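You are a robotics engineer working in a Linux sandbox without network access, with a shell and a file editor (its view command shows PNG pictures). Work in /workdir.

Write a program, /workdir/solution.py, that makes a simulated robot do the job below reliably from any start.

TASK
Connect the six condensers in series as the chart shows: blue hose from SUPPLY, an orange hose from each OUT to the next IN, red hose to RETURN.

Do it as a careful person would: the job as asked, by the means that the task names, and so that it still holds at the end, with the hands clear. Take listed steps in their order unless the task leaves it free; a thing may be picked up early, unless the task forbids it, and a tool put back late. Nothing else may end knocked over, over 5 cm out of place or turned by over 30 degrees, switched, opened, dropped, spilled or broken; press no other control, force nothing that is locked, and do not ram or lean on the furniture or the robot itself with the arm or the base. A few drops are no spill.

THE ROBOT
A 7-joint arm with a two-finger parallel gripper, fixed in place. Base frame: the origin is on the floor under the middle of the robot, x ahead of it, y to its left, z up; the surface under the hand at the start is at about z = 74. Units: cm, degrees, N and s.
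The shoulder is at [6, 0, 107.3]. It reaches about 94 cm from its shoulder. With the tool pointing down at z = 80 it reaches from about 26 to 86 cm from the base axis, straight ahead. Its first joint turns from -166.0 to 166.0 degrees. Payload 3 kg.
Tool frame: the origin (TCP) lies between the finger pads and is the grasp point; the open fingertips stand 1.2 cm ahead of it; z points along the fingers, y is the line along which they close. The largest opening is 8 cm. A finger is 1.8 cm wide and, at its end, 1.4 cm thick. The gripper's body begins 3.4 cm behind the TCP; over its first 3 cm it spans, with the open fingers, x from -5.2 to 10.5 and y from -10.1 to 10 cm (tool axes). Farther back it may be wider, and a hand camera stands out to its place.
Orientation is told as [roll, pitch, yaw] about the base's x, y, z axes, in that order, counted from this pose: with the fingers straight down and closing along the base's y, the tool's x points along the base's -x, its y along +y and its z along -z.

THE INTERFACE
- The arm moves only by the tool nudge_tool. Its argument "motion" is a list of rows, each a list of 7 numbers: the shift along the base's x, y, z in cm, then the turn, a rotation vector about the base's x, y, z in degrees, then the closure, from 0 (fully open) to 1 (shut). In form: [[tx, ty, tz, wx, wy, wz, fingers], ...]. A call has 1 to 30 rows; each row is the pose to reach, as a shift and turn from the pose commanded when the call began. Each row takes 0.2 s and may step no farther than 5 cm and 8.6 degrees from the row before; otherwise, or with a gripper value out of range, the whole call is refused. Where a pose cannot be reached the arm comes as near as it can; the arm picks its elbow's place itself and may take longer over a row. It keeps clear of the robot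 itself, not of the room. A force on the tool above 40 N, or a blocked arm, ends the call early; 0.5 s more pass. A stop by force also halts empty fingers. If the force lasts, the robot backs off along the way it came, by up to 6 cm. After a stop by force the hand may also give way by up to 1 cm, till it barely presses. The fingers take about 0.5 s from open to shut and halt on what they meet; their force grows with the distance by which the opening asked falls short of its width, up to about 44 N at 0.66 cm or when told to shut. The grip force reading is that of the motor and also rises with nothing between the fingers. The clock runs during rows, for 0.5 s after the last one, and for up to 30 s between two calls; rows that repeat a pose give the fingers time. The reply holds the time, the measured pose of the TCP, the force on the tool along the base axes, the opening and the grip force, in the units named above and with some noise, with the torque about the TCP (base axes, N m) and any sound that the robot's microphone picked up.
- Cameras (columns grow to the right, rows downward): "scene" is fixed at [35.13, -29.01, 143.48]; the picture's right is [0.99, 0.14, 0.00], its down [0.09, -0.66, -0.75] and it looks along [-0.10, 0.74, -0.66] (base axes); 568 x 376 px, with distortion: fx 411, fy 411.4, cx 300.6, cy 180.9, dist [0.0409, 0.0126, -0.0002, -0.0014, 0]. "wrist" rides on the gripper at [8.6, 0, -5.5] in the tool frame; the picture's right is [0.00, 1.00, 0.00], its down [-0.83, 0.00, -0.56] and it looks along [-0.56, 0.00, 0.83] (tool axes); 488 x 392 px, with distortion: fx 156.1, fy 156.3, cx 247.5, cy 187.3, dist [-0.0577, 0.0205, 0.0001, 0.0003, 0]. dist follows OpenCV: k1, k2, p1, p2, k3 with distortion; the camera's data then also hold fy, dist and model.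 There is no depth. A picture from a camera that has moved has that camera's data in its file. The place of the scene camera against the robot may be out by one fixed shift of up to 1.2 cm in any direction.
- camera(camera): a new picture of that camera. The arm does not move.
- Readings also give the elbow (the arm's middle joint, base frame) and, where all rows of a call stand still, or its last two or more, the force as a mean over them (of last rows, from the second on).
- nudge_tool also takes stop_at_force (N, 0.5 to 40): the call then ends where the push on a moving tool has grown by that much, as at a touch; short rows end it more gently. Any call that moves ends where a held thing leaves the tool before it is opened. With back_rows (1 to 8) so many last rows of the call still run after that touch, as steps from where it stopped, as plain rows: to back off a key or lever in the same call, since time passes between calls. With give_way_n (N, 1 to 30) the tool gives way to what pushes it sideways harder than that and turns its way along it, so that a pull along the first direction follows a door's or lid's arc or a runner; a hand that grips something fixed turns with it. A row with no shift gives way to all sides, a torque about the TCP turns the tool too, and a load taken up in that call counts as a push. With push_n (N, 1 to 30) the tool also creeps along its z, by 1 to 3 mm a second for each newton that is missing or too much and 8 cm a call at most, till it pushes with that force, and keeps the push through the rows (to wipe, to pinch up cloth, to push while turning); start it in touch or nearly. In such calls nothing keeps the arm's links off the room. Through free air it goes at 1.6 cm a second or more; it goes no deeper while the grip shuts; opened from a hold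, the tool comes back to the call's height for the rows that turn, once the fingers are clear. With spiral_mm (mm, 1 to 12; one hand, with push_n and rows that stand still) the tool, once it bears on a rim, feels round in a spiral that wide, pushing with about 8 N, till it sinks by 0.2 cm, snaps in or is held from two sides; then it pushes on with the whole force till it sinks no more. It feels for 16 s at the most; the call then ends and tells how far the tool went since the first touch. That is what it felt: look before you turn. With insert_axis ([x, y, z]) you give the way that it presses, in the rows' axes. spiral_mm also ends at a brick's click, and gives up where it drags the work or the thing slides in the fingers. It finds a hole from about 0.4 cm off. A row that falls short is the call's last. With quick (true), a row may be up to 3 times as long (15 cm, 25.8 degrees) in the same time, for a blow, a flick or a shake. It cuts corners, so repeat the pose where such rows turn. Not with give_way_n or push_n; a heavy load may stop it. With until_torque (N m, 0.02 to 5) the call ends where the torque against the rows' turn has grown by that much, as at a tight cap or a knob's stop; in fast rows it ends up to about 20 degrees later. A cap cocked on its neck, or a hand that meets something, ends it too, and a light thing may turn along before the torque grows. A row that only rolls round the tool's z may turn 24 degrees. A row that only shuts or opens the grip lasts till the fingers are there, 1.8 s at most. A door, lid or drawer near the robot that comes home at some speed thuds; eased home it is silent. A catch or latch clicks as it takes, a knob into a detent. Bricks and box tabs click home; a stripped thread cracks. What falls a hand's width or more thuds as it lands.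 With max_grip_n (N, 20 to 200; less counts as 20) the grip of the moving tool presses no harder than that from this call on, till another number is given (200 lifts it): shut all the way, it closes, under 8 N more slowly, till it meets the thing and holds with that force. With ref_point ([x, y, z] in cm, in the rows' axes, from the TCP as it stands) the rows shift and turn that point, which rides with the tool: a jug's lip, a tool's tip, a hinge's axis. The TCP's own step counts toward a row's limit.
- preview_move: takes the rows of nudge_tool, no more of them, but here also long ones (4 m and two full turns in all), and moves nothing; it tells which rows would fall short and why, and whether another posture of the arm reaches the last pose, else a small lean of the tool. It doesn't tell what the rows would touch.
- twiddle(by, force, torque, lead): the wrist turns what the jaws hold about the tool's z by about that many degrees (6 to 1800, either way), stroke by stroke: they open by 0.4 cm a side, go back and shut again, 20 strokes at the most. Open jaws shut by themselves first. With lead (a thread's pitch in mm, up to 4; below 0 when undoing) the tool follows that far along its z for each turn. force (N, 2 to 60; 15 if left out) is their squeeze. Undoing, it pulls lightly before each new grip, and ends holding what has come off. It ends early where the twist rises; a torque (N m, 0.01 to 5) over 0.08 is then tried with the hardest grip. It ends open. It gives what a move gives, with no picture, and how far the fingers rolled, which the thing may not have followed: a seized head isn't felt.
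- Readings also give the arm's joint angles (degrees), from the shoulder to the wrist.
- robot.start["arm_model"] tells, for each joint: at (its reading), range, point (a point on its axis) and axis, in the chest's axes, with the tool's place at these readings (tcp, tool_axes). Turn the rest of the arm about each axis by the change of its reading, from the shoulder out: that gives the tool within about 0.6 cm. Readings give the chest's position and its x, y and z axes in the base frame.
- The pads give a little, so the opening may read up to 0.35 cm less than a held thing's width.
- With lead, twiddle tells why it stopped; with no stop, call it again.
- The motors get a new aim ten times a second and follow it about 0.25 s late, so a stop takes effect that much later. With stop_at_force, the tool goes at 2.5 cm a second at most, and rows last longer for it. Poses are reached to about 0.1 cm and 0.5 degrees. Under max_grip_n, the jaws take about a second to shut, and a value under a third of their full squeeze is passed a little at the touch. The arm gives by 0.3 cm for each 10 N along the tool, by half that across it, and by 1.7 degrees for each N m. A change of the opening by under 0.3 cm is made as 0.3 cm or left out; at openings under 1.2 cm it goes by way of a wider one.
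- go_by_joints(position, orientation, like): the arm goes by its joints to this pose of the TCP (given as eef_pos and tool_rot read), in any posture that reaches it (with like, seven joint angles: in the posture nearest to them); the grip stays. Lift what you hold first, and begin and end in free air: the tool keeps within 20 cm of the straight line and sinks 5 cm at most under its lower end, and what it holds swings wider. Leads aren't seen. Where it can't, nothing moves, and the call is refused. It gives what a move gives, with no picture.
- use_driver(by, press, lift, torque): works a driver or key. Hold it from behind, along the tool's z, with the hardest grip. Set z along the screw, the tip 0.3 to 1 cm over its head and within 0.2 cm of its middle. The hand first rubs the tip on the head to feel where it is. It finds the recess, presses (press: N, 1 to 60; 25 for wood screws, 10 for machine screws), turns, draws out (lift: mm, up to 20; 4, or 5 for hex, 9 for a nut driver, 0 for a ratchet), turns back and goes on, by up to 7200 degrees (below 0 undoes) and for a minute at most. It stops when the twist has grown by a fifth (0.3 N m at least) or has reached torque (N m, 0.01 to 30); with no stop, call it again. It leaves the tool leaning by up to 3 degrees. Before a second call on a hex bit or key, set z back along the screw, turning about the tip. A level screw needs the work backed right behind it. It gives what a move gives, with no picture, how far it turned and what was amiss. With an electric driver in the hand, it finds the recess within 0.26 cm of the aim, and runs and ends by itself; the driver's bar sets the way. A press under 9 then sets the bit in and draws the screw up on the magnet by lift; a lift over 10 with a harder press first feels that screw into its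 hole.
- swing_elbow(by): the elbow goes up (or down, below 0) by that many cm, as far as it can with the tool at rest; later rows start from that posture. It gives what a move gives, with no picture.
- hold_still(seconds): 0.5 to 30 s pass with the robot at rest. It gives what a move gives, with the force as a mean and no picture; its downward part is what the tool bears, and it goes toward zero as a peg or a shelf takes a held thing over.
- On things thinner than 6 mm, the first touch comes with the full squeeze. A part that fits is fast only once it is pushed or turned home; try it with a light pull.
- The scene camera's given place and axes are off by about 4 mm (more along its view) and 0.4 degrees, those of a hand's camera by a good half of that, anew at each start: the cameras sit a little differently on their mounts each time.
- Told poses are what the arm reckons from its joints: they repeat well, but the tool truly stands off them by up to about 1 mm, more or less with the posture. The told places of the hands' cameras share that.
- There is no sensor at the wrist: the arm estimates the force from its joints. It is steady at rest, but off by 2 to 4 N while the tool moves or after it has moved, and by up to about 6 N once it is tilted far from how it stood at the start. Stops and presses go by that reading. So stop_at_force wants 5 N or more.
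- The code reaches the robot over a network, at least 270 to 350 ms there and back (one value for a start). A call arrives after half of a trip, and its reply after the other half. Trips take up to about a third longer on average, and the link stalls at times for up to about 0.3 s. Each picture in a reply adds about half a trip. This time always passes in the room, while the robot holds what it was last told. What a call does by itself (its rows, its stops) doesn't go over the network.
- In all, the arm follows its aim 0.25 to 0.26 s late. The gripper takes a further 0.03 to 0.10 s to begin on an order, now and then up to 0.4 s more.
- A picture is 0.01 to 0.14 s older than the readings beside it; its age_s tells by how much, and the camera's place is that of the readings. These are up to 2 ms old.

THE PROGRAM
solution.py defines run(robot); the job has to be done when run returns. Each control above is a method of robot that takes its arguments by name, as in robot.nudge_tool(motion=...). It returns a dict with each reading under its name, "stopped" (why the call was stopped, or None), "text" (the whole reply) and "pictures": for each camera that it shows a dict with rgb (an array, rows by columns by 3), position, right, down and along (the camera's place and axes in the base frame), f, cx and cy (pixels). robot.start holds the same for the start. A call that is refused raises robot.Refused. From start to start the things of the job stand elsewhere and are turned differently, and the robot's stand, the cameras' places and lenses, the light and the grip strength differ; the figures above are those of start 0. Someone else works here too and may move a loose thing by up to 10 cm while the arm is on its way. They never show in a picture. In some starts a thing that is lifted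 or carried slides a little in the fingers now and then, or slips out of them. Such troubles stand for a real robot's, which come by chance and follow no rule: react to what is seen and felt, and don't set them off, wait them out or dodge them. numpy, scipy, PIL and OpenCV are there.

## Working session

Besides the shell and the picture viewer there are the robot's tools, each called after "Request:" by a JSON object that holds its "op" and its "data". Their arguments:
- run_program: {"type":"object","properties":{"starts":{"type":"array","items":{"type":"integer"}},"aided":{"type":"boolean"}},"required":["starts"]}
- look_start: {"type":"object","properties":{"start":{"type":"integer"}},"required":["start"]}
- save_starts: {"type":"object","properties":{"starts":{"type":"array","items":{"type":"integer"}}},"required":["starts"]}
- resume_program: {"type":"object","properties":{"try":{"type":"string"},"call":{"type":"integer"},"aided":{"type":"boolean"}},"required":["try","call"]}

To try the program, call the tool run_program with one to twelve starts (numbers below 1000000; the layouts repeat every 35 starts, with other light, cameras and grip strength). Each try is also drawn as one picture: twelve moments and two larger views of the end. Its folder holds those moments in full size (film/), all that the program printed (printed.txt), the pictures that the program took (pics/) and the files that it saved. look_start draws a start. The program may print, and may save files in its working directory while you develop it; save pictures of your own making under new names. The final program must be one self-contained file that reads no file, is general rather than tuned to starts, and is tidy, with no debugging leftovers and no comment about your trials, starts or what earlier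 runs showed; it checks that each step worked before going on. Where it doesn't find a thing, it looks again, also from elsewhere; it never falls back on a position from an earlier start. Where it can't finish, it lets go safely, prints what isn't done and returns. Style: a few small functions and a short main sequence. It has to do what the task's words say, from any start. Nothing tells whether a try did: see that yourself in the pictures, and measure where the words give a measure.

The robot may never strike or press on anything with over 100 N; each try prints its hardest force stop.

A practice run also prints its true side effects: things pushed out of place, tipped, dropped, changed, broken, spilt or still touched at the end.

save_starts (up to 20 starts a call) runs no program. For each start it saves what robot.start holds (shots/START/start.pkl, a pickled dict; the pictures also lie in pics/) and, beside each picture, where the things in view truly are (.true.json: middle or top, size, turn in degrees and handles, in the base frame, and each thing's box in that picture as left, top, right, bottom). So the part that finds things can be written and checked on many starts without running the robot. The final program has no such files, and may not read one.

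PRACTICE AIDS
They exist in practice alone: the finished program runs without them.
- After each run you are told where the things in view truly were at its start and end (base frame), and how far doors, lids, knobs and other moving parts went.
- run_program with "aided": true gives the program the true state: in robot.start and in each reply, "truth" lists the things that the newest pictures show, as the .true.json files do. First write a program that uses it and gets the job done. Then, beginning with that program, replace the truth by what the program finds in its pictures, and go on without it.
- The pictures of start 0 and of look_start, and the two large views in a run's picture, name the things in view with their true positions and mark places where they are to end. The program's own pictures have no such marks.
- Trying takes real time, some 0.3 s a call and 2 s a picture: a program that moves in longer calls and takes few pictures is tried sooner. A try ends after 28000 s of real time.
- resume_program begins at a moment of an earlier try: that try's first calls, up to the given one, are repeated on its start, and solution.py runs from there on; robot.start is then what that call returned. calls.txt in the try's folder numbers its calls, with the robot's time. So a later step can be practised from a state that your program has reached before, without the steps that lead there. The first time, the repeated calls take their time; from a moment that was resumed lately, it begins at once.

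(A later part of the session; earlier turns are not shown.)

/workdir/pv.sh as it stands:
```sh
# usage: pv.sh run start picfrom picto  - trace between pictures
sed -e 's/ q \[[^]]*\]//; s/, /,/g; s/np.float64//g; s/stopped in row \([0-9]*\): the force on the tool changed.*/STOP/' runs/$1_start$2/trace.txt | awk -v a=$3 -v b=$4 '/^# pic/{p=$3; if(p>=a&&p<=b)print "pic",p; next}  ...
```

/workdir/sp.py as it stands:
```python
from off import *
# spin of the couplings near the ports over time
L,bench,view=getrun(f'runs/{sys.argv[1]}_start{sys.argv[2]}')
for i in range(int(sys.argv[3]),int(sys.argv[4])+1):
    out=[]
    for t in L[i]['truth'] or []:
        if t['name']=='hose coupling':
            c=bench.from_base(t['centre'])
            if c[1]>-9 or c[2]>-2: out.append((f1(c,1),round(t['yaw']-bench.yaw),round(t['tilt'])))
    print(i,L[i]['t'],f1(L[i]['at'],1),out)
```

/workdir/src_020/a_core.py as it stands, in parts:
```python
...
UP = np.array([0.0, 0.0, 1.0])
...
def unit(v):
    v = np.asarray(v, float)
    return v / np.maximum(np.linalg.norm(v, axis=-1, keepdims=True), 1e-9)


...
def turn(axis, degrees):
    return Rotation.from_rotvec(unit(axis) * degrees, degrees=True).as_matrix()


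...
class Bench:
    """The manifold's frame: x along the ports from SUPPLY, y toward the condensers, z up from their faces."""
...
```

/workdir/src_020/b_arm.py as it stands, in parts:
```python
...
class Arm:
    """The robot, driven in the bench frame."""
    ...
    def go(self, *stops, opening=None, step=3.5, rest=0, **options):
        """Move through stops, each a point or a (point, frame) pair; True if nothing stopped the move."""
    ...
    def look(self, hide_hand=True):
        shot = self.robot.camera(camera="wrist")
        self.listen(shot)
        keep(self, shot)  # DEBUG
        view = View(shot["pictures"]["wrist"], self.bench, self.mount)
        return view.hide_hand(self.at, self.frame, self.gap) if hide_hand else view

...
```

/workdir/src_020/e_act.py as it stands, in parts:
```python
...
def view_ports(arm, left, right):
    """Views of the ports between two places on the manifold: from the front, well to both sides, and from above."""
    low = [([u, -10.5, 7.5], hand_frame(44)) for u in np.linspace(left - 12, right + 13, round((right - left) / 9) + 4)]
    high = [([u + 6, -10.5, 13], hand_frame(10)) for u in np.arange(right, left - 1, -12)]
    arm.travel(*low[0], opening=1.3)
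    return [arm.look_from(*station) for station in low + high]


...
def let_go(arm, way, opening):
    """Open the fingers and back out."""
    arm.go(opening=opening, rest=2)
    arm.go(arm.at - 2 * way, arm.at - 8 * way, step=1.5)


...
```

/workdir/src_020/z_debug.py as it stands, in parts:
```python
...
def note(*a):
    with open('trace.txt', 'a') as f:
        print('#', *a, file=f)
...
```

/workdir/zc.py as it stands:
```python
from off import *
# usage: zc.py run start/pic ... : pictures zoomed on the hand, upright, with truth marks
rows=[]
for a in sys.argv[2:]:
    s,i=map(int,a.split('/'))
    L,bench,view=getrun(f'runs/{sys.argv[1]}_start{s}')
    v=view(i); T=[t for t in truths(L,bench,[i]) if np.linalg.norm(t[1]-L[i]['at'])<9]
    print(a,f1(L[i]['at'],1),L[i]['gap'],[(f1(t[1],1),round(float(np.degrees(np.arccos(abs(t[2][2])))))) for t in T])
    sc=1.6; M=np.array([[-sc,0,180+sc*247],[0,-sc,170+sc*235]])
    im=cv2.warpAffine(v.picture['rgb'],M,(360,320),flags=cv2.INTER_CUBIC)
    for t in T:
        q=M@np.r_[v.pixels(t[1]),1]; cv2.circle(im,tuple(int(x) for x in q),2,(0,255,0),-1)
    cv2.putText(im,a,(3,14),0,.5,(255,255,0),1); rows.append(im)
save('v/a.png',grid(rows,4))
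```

View /workdir/v/a.png

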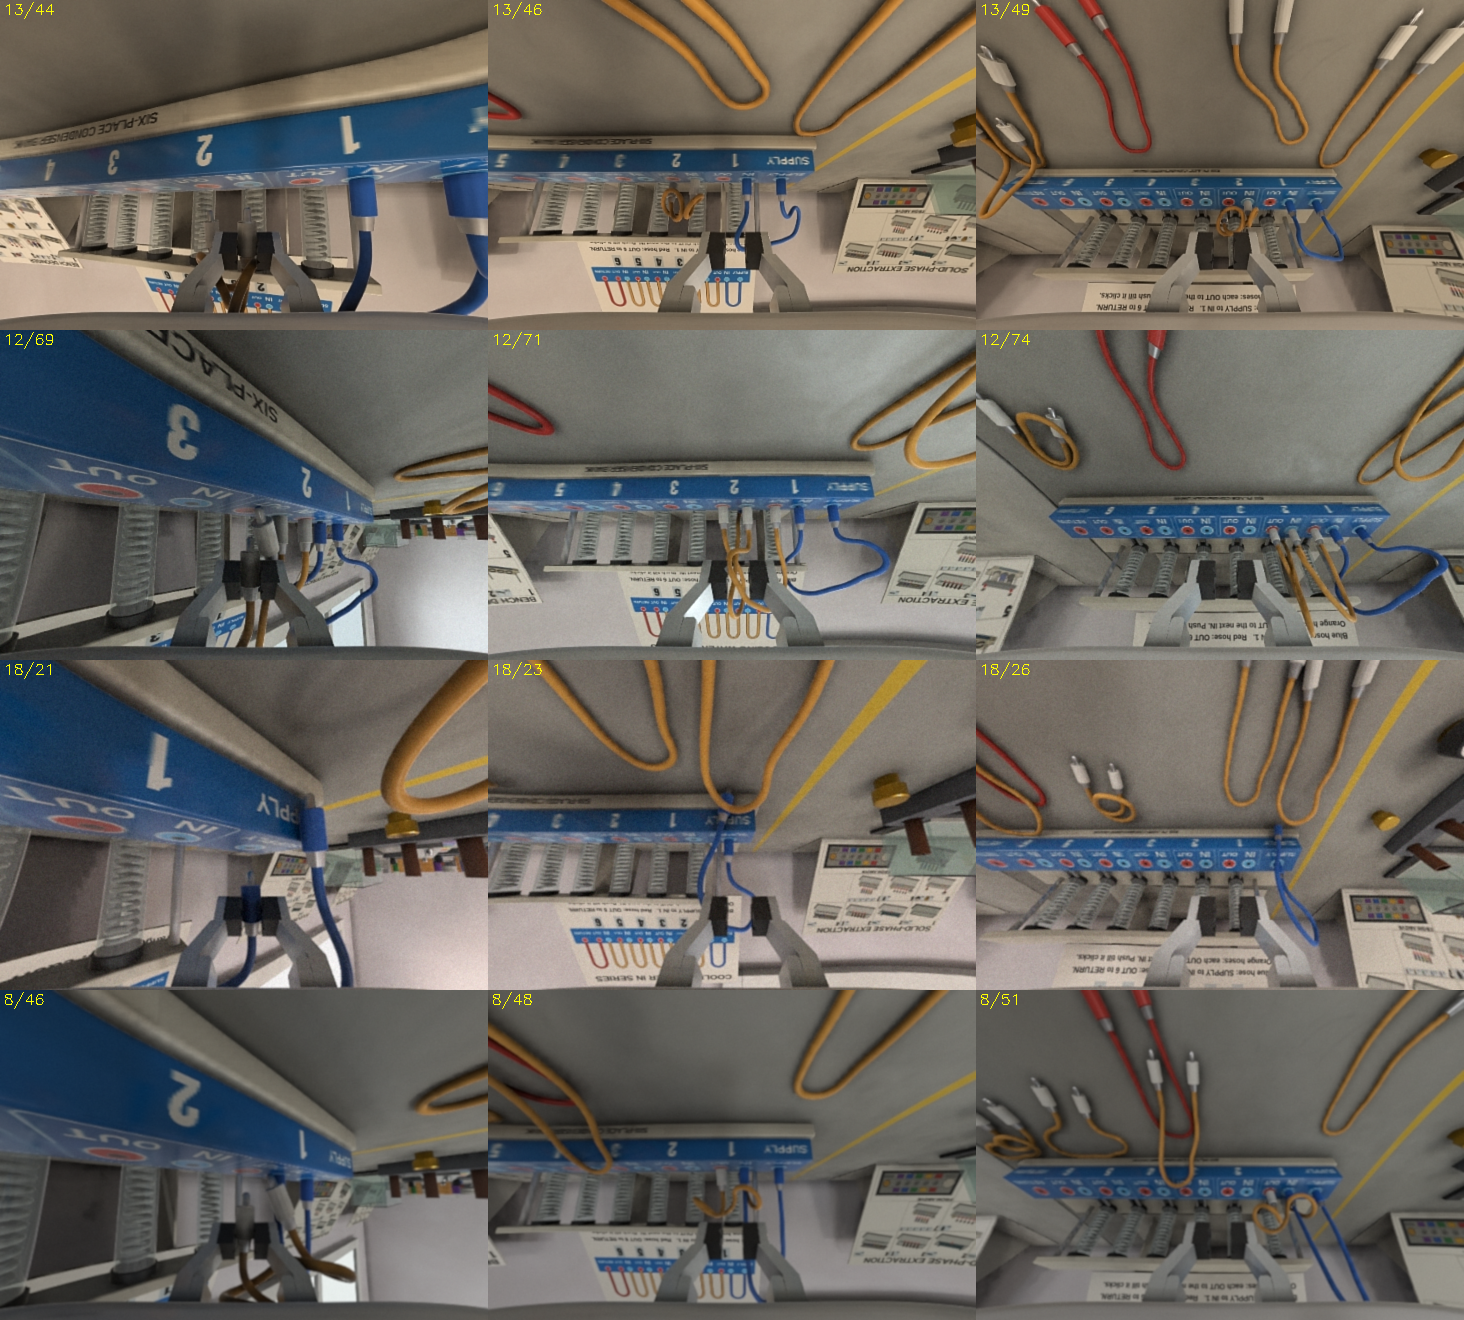

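```bash
cd /workdir && cat mkexp.py exp2.py; grep -n "def plug_first" -A22 src_018/e_act.py | head -60; grep -n "def start_hose" -A32 src_018/e_act.py; grep -n "snap" runs/020_start13/calls.txt | head; head -3 runs/020_start13/calls.txt | cut -c1-200
```

```text
import sys,pickle,glob
d,exp=sys.argv[1:3]
L=pickle.load(open(d+'/log.pkl','rb'))
src=''.join(open(f).read() for f in sorted(glob.glob('src/[a-z]_*.py')))
src+='\nORIGIN,YAW,MOUNT=%r,%r,%r\n'%(L[-1]['origin'].tolist(),float(L[-1]['yaw']),L[-1]['mount'].tolist())
open('solution.py','w').write(src+open(exp).read())

def run(robot):
    bench = Bench(ORIGIN, YAW)
    arm = Arm(robot, bench); arm.mount = np.array(MOUNT); arm.opening = 0
    mouth = np.array([0., 0, 0])
    def swing(by, **k):
        p, r = arm.at, arm.frame
        n = int(abs(by) / 7) + 1
        ok = arm.go(*[(mouth + turn(UP, by * s) @ (p - mouth), turn(UP, by * s) @ r) for s in np.arange(1, n + 1) / n], rest=2, **k)
        note('swing', by, ok, f1(np.array(arm.reply['ft_torque']) @ bench.axes), arm.gap)
    for k in range(2):
        arm.go(opening=2.0, rest=1)
        swing(50)
        arm.look()
        arm.go(opening=0, rest=2)
        note('torque', f1(np.array(arm.reply['ft_torque']) @ bench.axes))
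        for by in (-3, -7, -15, -25):
            swing(by)
        arm.look()
    arm.go(opening=1.9, rest=2)
    let_go(arm, unit([0, 1, -0.15]), 2.4)
    view_ports(arm, 2, 2)
206:def plug_first(arm, held, port):
207-    """Plug in a hose that hangs by one end, coming in low so that the free end trails toward the robot."""
208-    yaw, u = (8, PORTS[port]) if port % 2 else (-10, min(PORTS[port] + 2.5, 43.5))
209-    if not (arm.go(arm.at + 8 * UP, step=2.0)
210-            and arm.go(tip_at(held, [np.clip(arm.at[0], 0, 50), -14, 11], yaw), tip_at(held, [u, -12, 11], yaw), step=2.5)
211-            and arm.go(tip_at(held, [u, -9, 8], yaw), tip_at(held, [u, -9, 1.2], yaw), tip_at(held, [u, -2, 1.2], yaw), step=1.5)
212-            and plug(arm, held, port, yaw, 1.2)):
213-        return False
214-    arm.go(opening=1.9, rest=2)
215-    aside = 0.5 * arm.frame[:, 1] * np.sign(arm.frame[0, 1])
216-    arm.go(arm.at + 0.4 * UP, arm.at + 0.4 * UP + aside, opening=2.9, rest=1)
217-    let_go(arm, turn(UP, yaw) @ unit([0, 1, -0.15]), 2.9)
218-    return True
219-
220-
221-class Job:
222-    """The ports that are plugged, and what has been tried for the next one."""
223-
224-    def __init__(self, arm):
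225-        self.arm, self.plugged, self.tried, self.spot = arm, set(), [], np.array([24.0, -19])
226-        self.misses = self.resets = 0
227-
228-    def tried_near(self, ends):
247:    def start_hose(self, port):
248-        """Plug one end of a loose hose into this pair of ports, or clear the way for that."""
249-        hoses, views = survey(self.arm, {seated(k).colour for k in range(len(PORTS)) if k not in self.plugged})
250-        if not any(hose.colour == seated(port).colour for hose in hoses):
251-            return self.fetch(seated(port).colour, 0, PORTS[-1])
252-        in_the_way = [hose for hose in hoses if (abs(hose.line - [PORTS[port] + 3.5, -1, 4]) < [8, 7, 6.5]).all(1).any()
253-                      and len(self.tried_near(hose.ends)) < 2 and len(self.tried) < 6]
254-        hose, end = self.choose(hoses, port)
255-        others = [other for other in in_the_way if other is not hose]
256-        if others or end is None:
257-            hose = (others + [hose])[0]
258-            drag(self.arm, hose, hoses, self.tried_near(hose.ends) + [np.array([PORTS[port] + 3.5, -15, LYING])] * bool(others))
259-            return self.tried.append(hose.ends[0].centre)
260-        self.tried.append(end.centre)
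261-        held, port = take(self.arm, end, hose_balls(hoses, hose), views), port + (end is not left_end(hose))
262-        if held is None:
263-            return None
264-        self.spot, self.misses = np.clip(end.centre[:2], [0, -22], [52, -17]), 0
265-        note('EV p%d' % port)  # DEBUG
266-        if plug_first(self.arm, held, port):
267-            self.plugged.add(port)
268-        elif self.arm.gap > 0.3:
269-            lay_down(self.arm, held, self.spot)
270-        elif self.arm.at[1] > -10:
271-            let_go(self.arm, unit([0, 1, -0.15]), 2.4)
272-            self.fetch(end.colour, PORTS[port], PORTS[port])
273-        return None
274-
275-    def finish_hose(self, port):
276-        """Plug the free end of the hose in the pair's other port into this one, or else pull that hose out again."""
277-        arm, middle = self.arm, PORTS[[port, port ^ 1]].mean()
278-        views = view_ports(arm, middle + self.misses, middle + self.misses)
279-        ends = free_ends(views, port ^ 1, [seated(k) for k in self.plugged])
1 12.3 s nudge_tool
2 14.6 s nudge_tool
3 15.9 s nudge_tool
```

```bash
cd /workdir && sh pv.sh 020 11 47 58; python sp.py 020 11 48 66 | awk 'NR<=4||NR>=8'| cut -c1-220
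```

```text
pic 47
# close [24.91,-15.72,-4.07] [0.25,-0.97,0.02] -> [24.89,-15.68,-4.05] [0.27,-0.96,-0.03] [24.89,-15.67,-3.9] 0.88
t 429.7 [24.73,-15.02,-1.35] e 0.10 0.3 F [1,3,2] g 2.0 0  
t 431.2 [24.72,-15.12,-2.56] e 0.04 0.1 F [1,2,4] g 2.0 0  
t 434.4 [24.75,-15.1,-3.36] e 0.29 0.0 F [1,2,4] g 2.0 0  STOP
# touch 0.22
t 435.7 [24.76,-15.08,-3.25] e 0.03 0.1 F [2,3,2] g 2.0 0  
t 437.3 [24.75,-15.08,-3.24] e 0.02 0.1 F [2,3,2] g 1.18 17  
t 438.8 [24.74,-15.09,-3.25] e 0.01 0.0 F [2,3,2] g 1.15 42  
# held [-0.01,0.0,1.01] [0.78,0.0,0.63]
pic 48
# in hand [-0.01,0.0,1.01] [0.78,0.0,0.63] -> [-0.12,-0.13,0.95] 53.31 1.03
# EV p2
t 441.7 [24.74,-15.1,9.98] e 0.02 0.1 F [1,3,2] g 1.15 43  
t 446.0 [17.3,-11.46,13.51] e 0.04 0.2 F [1,2,-1] g 1.15 43  
t 449.6 [9.69,-2.21,3.95] e 0.09 0.1 F [1,1,0] g 1.15 42  
t 451.3 [8.25,-0.72,4.0] e 0.08 0.2 F [1,1,2] g 1.15 42  
pic 49
# in hand [-0.12,-0.13,0.95] [0.8,0.0,0.6] -> [-0.15,-0.14,0.9] 53.5 1.1
t 452.9 [8.41,-0.79,3.36] e 0.10 0.2 F [2,1,1] g 1.15 42  
t 454.4 [8.28,-0.71,2.95] e 0.08 0.3 F [1,3,0] g 1.15 42  
t 457.2 [8.36,-0.71,2.16] e 0.32 0.2 F [2,3,8] g 1.15 42  
# poke [0.0,0.0,0.0] [0.02,0.03,-0.26]
t 459.6 [8.35,-0.73,1.89] e 0.43 0.4 F [2,1,16] g 1.15 43  
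t 461.9 [8.37,-0.71,1.49] e 0.15 0.1 F [2,0,17] g 1.15 42 snap 
# push 0.57 1.49
t 463.1 [8.35,-0.69,1.5] e 0.76 0.5 F [1,1,4] g 1.15 43  
t 464.5 [8.34,-0.71,1.41] e 0.09 0.5 F [2,2,2] g 2.04 0  
t 467.4 [7.75,-0.72,1.71] e 0.10 0.4 F [2,2,0] g 2.04 0  
t 468.9 [7.69,-0.7,1.77] e 0.09 0.5 F [1,4,-1] g 1.22 18  
t 471.4 [8.26,-0.47,1.81] e 0.09 0.5 F [-3,-1,1] g 1.22 17  
t 472.7 [8.41,-0.43,1.74] e 0.17 0.5 F [0,1,0] g 2.04 0  
t 475.5 [7.75,-0.72,1.77] e 0.09 0.2 F [0,0,1] g 2.0 0  
t 477.2 [7.7,-0.73,1.8] e 0.06 0.2 F [-1,2,2] g 1.22 16  
t 480.1 [8.26,-0.51,1.78] e 0.07 0.3 F [-2,-1,2] g 1.22 17  
t 482.0 [8.26,-0.52,1.78] e 0.01 0.1 F [1,2,-1] g 2.63 0  
t 483.6 [8.26,-0.52,1.78] e 0.00 0.0 F [1,2,-1] g 2.63 0  
t 485.9 [13.43,-6.46,2.93] e 0.15 0.0 F [1,2,2] g 2.63 0  
t 489.1 [-2.19,-10.54,7.5] e 0.04 0.6 F [-1,2,1] g 1.18 0  
t 490.3 [-2.18,-10.42,7.49] e 0.08 0.2 F [0,2,1] g 1.18 0  
pic 50
t 492.5 [6.19,-10.54,7.5] e 0.07 0.1 F [0,3,3] g 1.18 0  
pic 51
t 494.8 [14.39,-10.56,7.44] e 0.12 0.1 F [1,2,2] g 1.18 0  
pic 52
t 497.0 [22.82,-10.45,7.57] e 0.09 0.2 F [0,4,0] g 1.18 0  
pic 53
t 499.5 [15.75,-10.49,12.95] e 0.07 0.3 F [1,3,2] g 1.18 0  
pic 54
# grasp 0.0 [10.54,-4.09,1.45] [-0.0,0.54,-0.84] [-0.02,0.98,-0.2] 2.6 False
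t 508.9 [10.73,-10.95,2.86] e 0.07 0.1 F [0,2,3] g 2.59 0  
t 510.5 [10.56,-7.04,2.05] e 0.03 0.3 F [-1,2,3] g 2.59 0  
pic 55
# close [10.54,-3.94,0.76] [0.05,-0.2,-0.98] -> [10.54,-3.96,0.76] [0.05,-0.17,-0.98] [10.52,-4.21,0.86] 0.82
t 512.8 [10.54,-5.86,1.74] e 0.05 0.5 F [1,3,1] g 2.59 0  
t 514.2 [10.59,-4.76,1.51] e 0.08 0.0 F [1,1,2] g 2.59 0  
t 515.6 [10.53,-4.17,1.43] e 0.05 0.1 F [1,0,0] g 2.59 0  
t 517.5 [10.53,-4.1,1.45] e 0.07 0.0 F [1,2,1] g 1.22 16  
t 518.5 [10.53,-4.1,1.45] e 0.00 0.1 F [2,3,1] g 1.15 44  
# held [0.27,-0.0,0.65] [0.69,-0.0,0.72]
t 519.8 [10.54,-4.11,4.07] e 0.07 0.1 F [1,4,-1] g 1.15 44  
t 521.8 [11.69,-0.32,4.64] e 0.07 0.5 F [1,2,0] g 1.15 43  
pic 56
# in hand [0.27,-0.0,0.65] [0.69,-0.0,0.72] -> [-0.41,0.0,-0.06] 42.39 1.1
t 523.9 [11.72,-0.3,2.72] e 0.04 0.3 F [0,2,2] g 1.15 43  
t 525.3 [11.59,-0.24,2.46] e 0.30 0.3 F [1,0,7] g 1.15 44  
t 528.2 [11.55,-0.26,1.77] e 0.41 0.4 F [1,0,16] g 1.15 44 snap 
# poke [0.0,0.0,0.0] [-0.16,0.03,0.08]
t 529.8 [11.56,-0.23,1.8] e 1.18 0.8 F [-2,3,-8] g 1.15 44  
t 531.4 [11.8,-0.6,2.75] e 0.46 0.3 F [1,4,0] g 1.15 44 pop 
t 533.1 [11.78,-0.62,4.58] e 0.04 0.1 F [0,2,-1] g 1.15 44  
t 536.5 [9.88,-8.36,3.08] e 0.08 0.4 F [1,3,3] g 1.15 44  
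pic 57
t 538.9 [9.77,-9.19,3.7] e 0.08 0.3 F [1,4,1] g 1.15 44  
t 541.8 [11.7,-0.3,3.69] e 0.04 0.2 F [-1,2,0] g 1.15 44  
pic 58
# in hand [-0.41,0.0,-0.06] [0.67,-0.0,0.74] -> [0.29,-0.13,0.69] 49.12 2.04
t 543.7 [11.56,-0.4,3.67] e 0.03 0.3 F [1,3,0] g 1.15 44  
t 545.2 [11.62,-0.37,3.17] e 0.06 0.2 F [0,3,2] g 1.15 43  
t 548.1 [11.57,-0.5,2.44] e 0.40 0.1 F [3,-3,10] g 1.15 44  
# poke [0.0,0.0,0.0] [0.0,-0.13,-0.24]
t 550.5 [11.58,-0.56,2.12] e 0.38 0.3 F [2,-4,16] g 1.15 44  
t 552.8 [11.59,-0.5,1.7] e 0.14 0.1 F [3,-4,20] g 1.15 44 snap 
# push 0.84 1.7
t 554.1 [11.6,-0.49,1.7] e 0.72 0.3 F [2,-2,6] g 1.15 44  
t 556.1 [11.6,-0.5,1.7] e 0.01 0.1 F [1,2,1] g 1.96 0  
t 558.2 [11.61,-8.28,2.76] e 0.18 0.1 F [0,6,0] g 1.96 0  
t 561.6 [-12.04,-10.47,7.49] e 0.05 0.3 F [1,3,1] g 1.26 0  
t 562.8 [-11.95,-10.54,7.46] e 0.07 0.3 F [1,3,1] g 1.26 0  
48 438.8 [24.7, -15.1, -3.2] [([4.6, 0.1, 0.9], 164, 2), ([-0.2, 0.1, 0.9], 140, 2)]
49 451.3 [8.3, -0.7, 4.0] [([4.6, 0.1, 0.9], 164, 2), ([-0.2, 0.1, 0.9], 140, 2), ([3.8, -1.1, 2.7], 39, 8), ([7.7, -0.0, 3.4], 46, 2)]
50 490.3 [-2.2, -10.4, 7.5] [([4.5, 0.0, 1.0], 163, 3), ([-0.2, 0.1, 0.9], 140, 2), ([10.4, -3.9, 0.6], 128, 13), ([7.8, 0.1, 1.0], 142, 2)]
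51 492.5 [6.2, -10.5, 7.5] [([4.5, 0.0, 1.0], 163, 3), ([-0.2, 0.1, 0.9], 140, 2), ([10.4, -3.9, 0.6], 128, 13), ([7.8, 0.1, 1.0], 142, 2)]
55 510.5 [10.6, -7.0, 2.1] [([4.5, 0.0, 1.0], 163, 3), ([-0.2, 0.1, 0.9], 140, 2), ([10.4, -3.9, 0.6], 128, 13), ([7.8, 0.1, 1.0], 142, 2)]
56 521.8 [11.7, -0.3, 4.6] [([4.5, 0.0, 1.0], 163, 3), ([-0.2, 0.1, 0.9], 140, 2), ([11.7, 0.1, 3.8], 133, 3), ([7.8, 0.1, 1.0], 143, 3)]
57 536.5 [9.9, -8.4, 3.1] [([4.5, 0.0, 1.0], 163, 2), ([-0.2, 0.1, 0.9], 140, 2), ([9.8, -8.4, 2.2], 138, 35), ([7.7, -0.2, 1.0], 141, 9)]
58 541.8 [11.7, -0.3, 3.7] [([4.5, 0.0, 1.0], 163, 2), ([-0.2, 0.1, 0.9], 140, 2), ([11.7, 0.1, 2.8], 132, 5), ([7.8, 0.2, 1.0], 140, 8)]
59 562.8 [-11.9, -10.5, 7.5] [([4.5, 0.0, 1.0], 163, 2), ([-0.2, 0.1, 0.9], 140, 2), ([11.6, -0.1, 0.9], 132, 2), ([7.8, 0.2, 1.0], 141, 6)]
60 565.0 [-2.8, -10.5, 7.5] [([4.5, 0.0, 1.0], 163, 2), ([-0.2, 0.1, 0.9], 140, 2), ([11.6, -0.1, 0.9], 132, 2), ([7.8, 0.2, 1.0], 141, 6)]
61 567.2 [6.3, -10.5, 7.5] [([4.5, 0.0, 1.0], 163, 2), ([-0.2, 0.1, 0.9], 140, 2), ([11.6, -0.1, 0.9], 132, 2), ([7.8, 0.2, 1.0], 141, 6)]
62 569.4 [15.5, -10.5, 7.5] [([4.5, 0.0, 1.0], 163, 2), ([-0.2, 0.1, 0.9], 140, 2), ([11.6, -0.1, 0.9], 132, 2), ([7.8, 0.2, 1.0], 141, 6)]
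63 571.6 [24.8, -10.4, 7.5] [([4.5, 0.0, 1.0], 163, 2), ([-0.2, 0.1, 0.9], 140, 2), ([11.6, -0.1, 0.9], 132, 2), ([7.8, 0.2, 1.0], 141, 6)]
64 574.2 [17.7, -10.6, 13.0] [([4.5, 0.0, 1.0], 163, 2), ([-0.2, 0.1, 0.9], 140, 2), ([11.6, -0.1, 0.9], 132, 2), ([7.8, 0.2, 1.0], 141, 6)]
65 576.7 [5.7, -10.5, 13.0] [([4.5, 0.0, 1.0], 163, 2), ([-0.2, 0.1, 0.9], 140, 2), ([11.6, -0.1, 0.9], 132, 2), ([7.8, 0.2, 1.0], 141, 6)]
66 581.9 [-5.0, -14.0, 13.0] [([4.5, 0.0, 1.0], 163, 2), ([-0.2, 0.1, 0.9], 140, 2), ([11.6, -0.1, 0.9], 132, 2), ([7.8, 0.2, 1.0], 141, 6)]
```

```bash
cd /workdir && grep -n " 463.1 s\| 461.9 s" runs/020_start11/calls.txt; cat > exp3.py <<'E'

def run(robot):
    bench = Bench(ORIGIN, YAW)
    arm = Arm(robot, bench); arm.mount = np.array(MOUNT); arm.opening = 0
    yaw = 40
    right, back = turn(UP, yaw).T[:2]
    home = arm.at + 0.15 * UP
    arm.look()
    arm.go(home, opening=2.0, rest=1)
    home = arm.at
    arm.go(home + 0.3 * back, step=0.3, rest=1)
    note('gap', arm.gap)
    side = (arm.gap - 1.25) / 2 + 0.15
    arm.go(home + 0.3 * back + side * right, step=0.15, rest=2)
    arm.look()
    for k in range(4):
        arm.go(home + (0.3 - 0.5 * (k + 1)) * back + side * right, step=0.15, rest=2)
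        arm.look()
    let_go(arm, turn(UP, yaw) @ unit([0, 1, -0.15]), 2.6)
    view_ports(arm, 9, 9)
E
python mkexp.py runs/020_start11 exp3.py
```

```text
217:217 461.9 s nudge_tool
218:218 463.1 s nudge_tool
```

Request:
{"op": "resume_program", "data": {"try": "runs/020_start11", "call": 218, "aided": true}}

```text
start 11: the program ran to its end; ended at 497 s after 26 calls; force stops 0; side effects: none; picture: runs/021_start11/film.png
truly, at the start (base frame, cm): blue hose middle [31.9, 54.4, 74.4]; hose coupling middle [23.5, 50.5, 74.6], turned -51.0 degrees; hose coupling middle [26.3, 47.1, 74.6], turned -51.0 degrees; orange hose middle [18.7, 64.7, 74.4]; hose coupling middle [10.1, 62.8, 74.6], turned -73.0 degrees; hose coupling middle [11.4, 58.6, 74.6], turned -73.0 degrees; orange hose middle [28.1, 64.4, 75.2]; hose coupling middle [23.2, 61.7, 74.6], turned -22.0 degrees; hose coupling middle [27.2, 59.9, 74.6], turned -24.0 degrees; orange hose middle [55.2, 42.7, 77.9]; hose coupling middle [47.7, 41.9, 74.6], turned -53.0 degrees; hose coupling middle [50.4, 38.4, 74.7], turned -53.0 degrees; orange hose middle [43.0, 52.6, 75.4]; hose coupling middle [38.5, 52.4, 74.6], turned -56.0 degrees; hose coupling middle [41.0, 48.8, 74.6], turned -53.0 degrees; orange hose middle [59.1, 35.0, 74.4]
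truly, at the end (base frame, cm): blue hose middle [31.6, 71.4, 88.8]; hose coupling middle [33.3, 69.7, 79.8], turned 121.0 degrees; hose coupling middle [29.9, 72.9, 79.8], turned 97.0 degrees; orange hose middle [18.7, 64.7, 74.4]; hose coupling middle [10.1, 62.8, 74.7], turned -73.0 degrees; hose coupling middle [11.4, 58.6, 74.7], turned -73.0 degrees; orange hose middle [28.1, 64.4, 75.3]; hose coupling middle [23.2, 61.7, 74.7], turned -21.0 degrees; hose coupling middle [27.1, 59.9, 74.7], turned -24.0 degrees; orange hose middle [55.2, 42.7, 77.9]; hose coupling middle [47.7, 41.9, 74.6], turned -53.0 degrees; hose coupling middle [50.4, 38.4, 74.7], turned -53.0 degrees; orange hose middle [34.3, 66.6, 83.6]; hose coupling middle [31.6, 68.8, 80.6], turned -5.0 degrees; hose coupling middle [35.7, 67.4, 79.9], turned 7.0 degrees; orange hose middle [59.1, 35.0, 74.4]
```

```bash
cd /workdir; cut -c1-110 runs/021_start11/trace.txt | sed 's/ q \[.*//' | head -24; python sp.py 021 11 0 7 | cut -c1-200; python zc.py 021 11/0 11/1 11/3 11/5
```

```text
# pic 0 wall 639
t 464.9 [8.36, -0.7, 1.57] e 0.06 0.5 F [2, 1, -1] g 2.04 0
t 466.2 [8.14, -0.52, 1.6] e 0.07 0.0 F [2, 2, -1] g 2.04 0
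# gap 2.04
t 468.4 [8.48, -0.14, 1.54] e 0.11 0.1 F [0, 0, 1] g 2.07 1
# pic 1 wall 655
t 471.0 [8.82, -0.43, 1.6] e 0.11 0.1 F [-2, 3, 1] g 2.07 1
# pic 2 wall 663
t 473.8 [9.26, -0.9, 1.56] e 0.04 0.1 F [-3, 2, 2] g 2.07 2
# pic 3 wall 673
t 476.4 [9.71, -1.29, 1.57] e 0.16 0.1 F [1, 1, 1] g 2.04 0
# pic 4 wall 680
t 478.8 [9.87, -1.63, 1.59] e 0.03 0.0 F [1, 3, 0] g 2.04 0
# pic 5 wall 684
t 480.9 [9.87, -1.63, 1.59] e 0.00 0.0 F [1, 2, 0] g 2.66 0
t 483.0 [14.88, -7.69, 2.74] e 0.08 0.1 F [1, 1, 1] g 2.66 0
t 486.3 [-2.9, -10.53, 7.41] e 0.14 0.1 F [0, 4, 1] g 1.26 0
t 487.6 [-3.04, -10.46, 7.61] e 0.13 0.2 F [0, 3, 0] g 1.26 0
# pic 6 wall 696
t 489.7 [5.34, -10.47, 7.46] e 0.05 0.3 F [1, 3, 0] g 1.26 0
# pic 7 wall 699
t 491.9 [13.66, -10.55, 7.5] e 0.06 0.2 F [0, 4, 2] g 1.26 0
# pic 8 wall 703
t 494.1 [22.0, -10.52, 7.5] e 0.02 0.3 F [1, 1, 1] g 1.26 0
0 463.1 [8.4, -0.7, 1.5] [([4.6, 0.1, 0.9], 164, 2), ([-0.2, 0.1, 0.9], 140, 2), ([3.0, -1.3, 1.7], 35, 22), ([7.8, 0.1, 0.9], 45, 1)]
1 468.4 [8.5, -0.1, 1.5] [([4.6, 0.1, 0.9], 164, 1), ([-0.2, 0.1, 0.9], 140, 2), ([3.0, -1.3, 1.7], 45, 24), ([7.8, 0.1, 0.9], 45, 2)]
2 471.0 [8.8, -0.4, 1.6] [([4.6, 0.1, 0.9], 164, 1), ([-0.2, 0.1, 0.9], 140, 2), ([3.5, -1.3, 1.8], 38, 21), ([7.8, 0.1, 1.0], 48, 4)]
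3 473.8 [9.3, -0.9, 1.6] [([4.6, 0.1, 0.9], 164, 1), ([-0.2, 0.1, 0.9], 140, 2), ([3.8, -1.7, 1.7], 38, 22), ([7.9, 0.1, 1.0], 50, 5)]
4 476.4 [9.7, -1.3, 1.6] [([4.6, 0.1, 0.9], 164, 1), ([-0.2, 0.1, 0.9], 140, 2), ([3.9, -1.8, 1.7], 38, 24), ([7.9, 0.1, 1.0], 50, 4)]
5 478.8 [9.9, -1.6, 1.6] [([4.6, 0.1, 0.9], 164, 1), ([-0.2, 0.1, 0.9], 140, 2), ([3.9, -1.8, 1.7], 38, 24), ([7.8, -0.0, 1.0], 50, 4)]
6 487.6 [-3.0, -10.5, 7.6] [([4.5, 0.0, 0.9], 164, 1), ([-0.2, 0.1, 0.9], 140, 2), ([3.9, -1.8, 1.7], 38, 24), ([7.8, -0.0, 1.0], 50, 4)]
7 489.7 [5.3, -10.5, 7.5] [([4.5, 0.0, 0.9], 164, 1), ([-0.2, 0.1, 0.9], 140, 2), ([3.9, -1.8, 1.7], 38, 24), ([7.8, -0.0, 1.0], 50, 4)]
11/0 [8.4, -0.7, 1.5] 1.15 [([4.6, 0.1, 0.9], 2), ([-0.2, 0.1, 0.9], 2), ([3.0, -1.3, 1.7], 22), ([7.8, 0.1, 0.9], 1)]
11/1 [8.5, -0.1, 1.5] 2.07 [([4.6, 0.1, 0.9], 1), ([-0.2, 0.1, 0.9], 2), ([3.0, -1.3, 1.7], 24), ([7.8, 0.1, 0.9], 2)]
11/3 [9.3, -0.9, 1.6] 2.07 [([4.6, 0.1, 0.9], 1), ([3.8, -1.7, 1.7], 22), ([7.9, 0.1, 1.0], 5)]
11/5 [9.9, -1.6, 1.6] 2.04 [([4.6, 0.1, 0.9], 1), ([3.9, -1.8, 1.7], 24), ([7.8, -0.0, 1.0], 4)]
```

View /workdir/v/a.png

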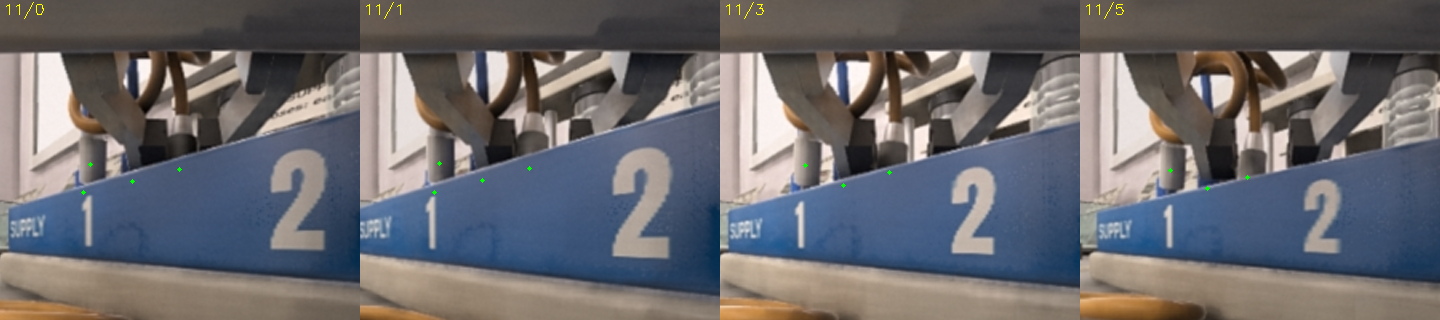

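```bash
cd /workdir && sed -i 's/ \/ 2 + 0.15/ \/ 2 + 0.42/; s/    view_ports(arm, 9, 9)/    arm.look()/' exp3.py && python mkexp.py runs/020_start11 exp3.py
```

```text
(no output)
```

Request:
{"op": "resume_program", "data": {"try": "runs/020_start11", "call": 218, "aided": true}}

```text
start 11: the program ran to its end; ended at 485 s after 16 calls; force stops 0; side effects: none; picture: runs/022_start11/film.png
truly, at the start (base frame, cm): blue hose middle [31.9, 54.4, 74.4]; hose coupling middle [23.5, 50.5, 74.6], turned -51.0 degrees; hose coupling middle [26.3, 47.1, 74.6], turned -51.0 degrees; orange hose middle [18.7, 64.7, 74.4]; hose coupling middle [10.1, 62.8, 74.6], turned -73.0 degrees; hose coupling middle [11.4, 58.6, 74.6], turned -73.0 degrees; orange hose middle [28.1, 64.4, 75.2]; hose coupling middle [23.2, 61.7, 74.6], turned -22.0 degrees; hose coupling middle [27.2, 59.9, 74.6], turned -24.0 degrees; orange hose middle [55.2, 42.7, 77.9]; hose coupling middle [47.7, 41.9, 74.6], turned -53.0 degrees; hose coupling middle [50.4, 38.4, 74.7], turned -53.0 degrees; orange hose middle [43.0, 52.6, 75.4]; hose coupling middle [38.5, 52.4, 74.6], turned -56.0 degrees; hose coupling middle [41.0, 48.8, 74.6], turned -53.0 degrees; orange hose middle [59.1, 35.0, 74.4]
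truly, at the end (base frame, cm): blue hose middle [31.6, 71.4, 88.8]; hose coupling middle [33.3, 69.7, 79.8], turned 121.0 degrees; hose coupling middle [29.9, 72.9, 79.8], turned 97.0 degrees; orange hose middle [18.7, 64.7, 74.4]; hose coupling middle [10.1, 62.8, 74.7], turned -73.0 degrees; hose coupling middle [11.4, 58.6, 74.7], turned -73.0 degrees; orange hose middle [28.1, 64.4, 75.3]; hose coupling middle [23.2, 61.7, 74.7], turned -21.0 degrees; hose coupling middle [27.1, 59.9, 74.7], turned -24.0 degrees; orange hose middle [55.2, 42.7, 77.9]; orange hose middle [34.3, 66.9, 83.8]; hose coupling middle [31.4, 68.6, 80.7], turned -5.0 degrees; hose coupling middle [35.8, 67.5, 79.9], turned 7.0 degrees; orange hose middle [59.1, 35.0, 74.4]; red hose middle [42.6, 42.7, 74.4]; hose coupling middle [35.9, 36.5, 74.6], turned -34.0 degrees
```

```bash
cd /workdir; cut -c1-110 runs/022_start11/trace.txt | sed 's/ q \[.*\] / /' | head -18; python sp.py 022 11 0 6 | cut -c1-200
```

```text
# pic 0 wall 5
t 464.9 [8.36, -0.73, 1.53] e 0.10 0.5 F [3, 1, 0] g 2.04 0  
t 466.1 [8.14, -0.47, 1.55] e 0.05 0.1 F [3, 1, -1] g 2.04 0  
# gap 2.04
t 468.6 [8.51, -0.14, 1.57] e 0.33 0.3 F [0, -2, 1] g 2.11 2  
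# pic 1 wall 22
t 471.4 [8.86, -0.37, 1.58] e 0.26 0.2 F [-8, 0, 2] g 2.15 3  
# pic 2 wall 31
t 474.2 [9.48, -0.78, 1.55] e 0.06 0.2 F [-8, 1, 4] g 2.15 4  
# pic 3 wall 39
t 476.6 [10.21, -0.93, 1.44] e 0.51 0.6 F [1, 3, 0] g 2.04 0  
# pic 4 wall 45
t 479.4 [10.05, -1.49, 1.49] e 0.05 0.0 F [1, 3, 1] g 2.04 0  
# pic 5 wall 51
t 481.6 [10.05, -1.49, 1.49] e 0.00 0.0 F [1, 3, 1] g 2.66 0  
t 483.9 [15.13, -7.59, 2.74] e 0.08 0.0 F [1, 3, 1] g 2.66 0  
# pic 6 wall 58
0 463.1 [8.4, -0.7, 1.5] [([4.6, 0.1, 0.9], 164, 2), ([-0.2, 0.1, 0.9], 140, 2), ([3.0, -1.3, 1.7], 35, 22), ([7.8, 0.1, 0.9], 45, 1)]
1 468.6 [8.5, -0.1, 1.6] [([4.6, 0.1, 0.9], 164, 1), ([-0.2, 0.1, 0.9], 140, 2), ([3.2, -1.3, 1.7], 45, 23), ([7.8, 0.1, 0.9], 45, 3)]
2 471.4 [8.9, -0.4, 1.6] [([4.6, 0.1, 0.9], 164, 1), ([-0.2, 0.1, 0.9], 140, 2), ([3.5, -1.4, 1.8], 39, 21), ([7.9, 0.1, 1.0], 49, 5)]
3 474.2 [9.5, -0.8, 1.6] [([4.6, 0.1, 0.9], 164, 1), ([-0.2, 0.1, 0.9], 140, 2), ([4.2, -1.9, 1.8], 39, 21), ([8.0, 0.1, 1.0], 52, 10)]
4 476.6 [10.2, -0.9, 1.4] [([4.6, 0.1, 0.9], 164, 1), ([-0.2, 0.1, 0.9], 140, 2), ([3.9, -2.1, 1.8], 38, 19), ([7.8, 0.1, 1.0], 50, 4)]
5 479.4 [10.1, -1.5, 1.5] [([4.6, 0.1, 0.9], 164, 1), ([-0.2, 0.1, 0.9], 140, 2), ([3.9, -2.1, 1.8], 38, 19), ([7.8, 0.1, 1.0], 50, 4)]
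6 483.9 [15.1, -7.6, 2.7] [([4.5, 0.0, 0.9], 164, 1), ([-0.2, 0.1, 0.9], 140, 2), ([3.9, -2.1, 1.8], 38, 19), ([7.8, 0.1, 1.0], 50, 4)]
```

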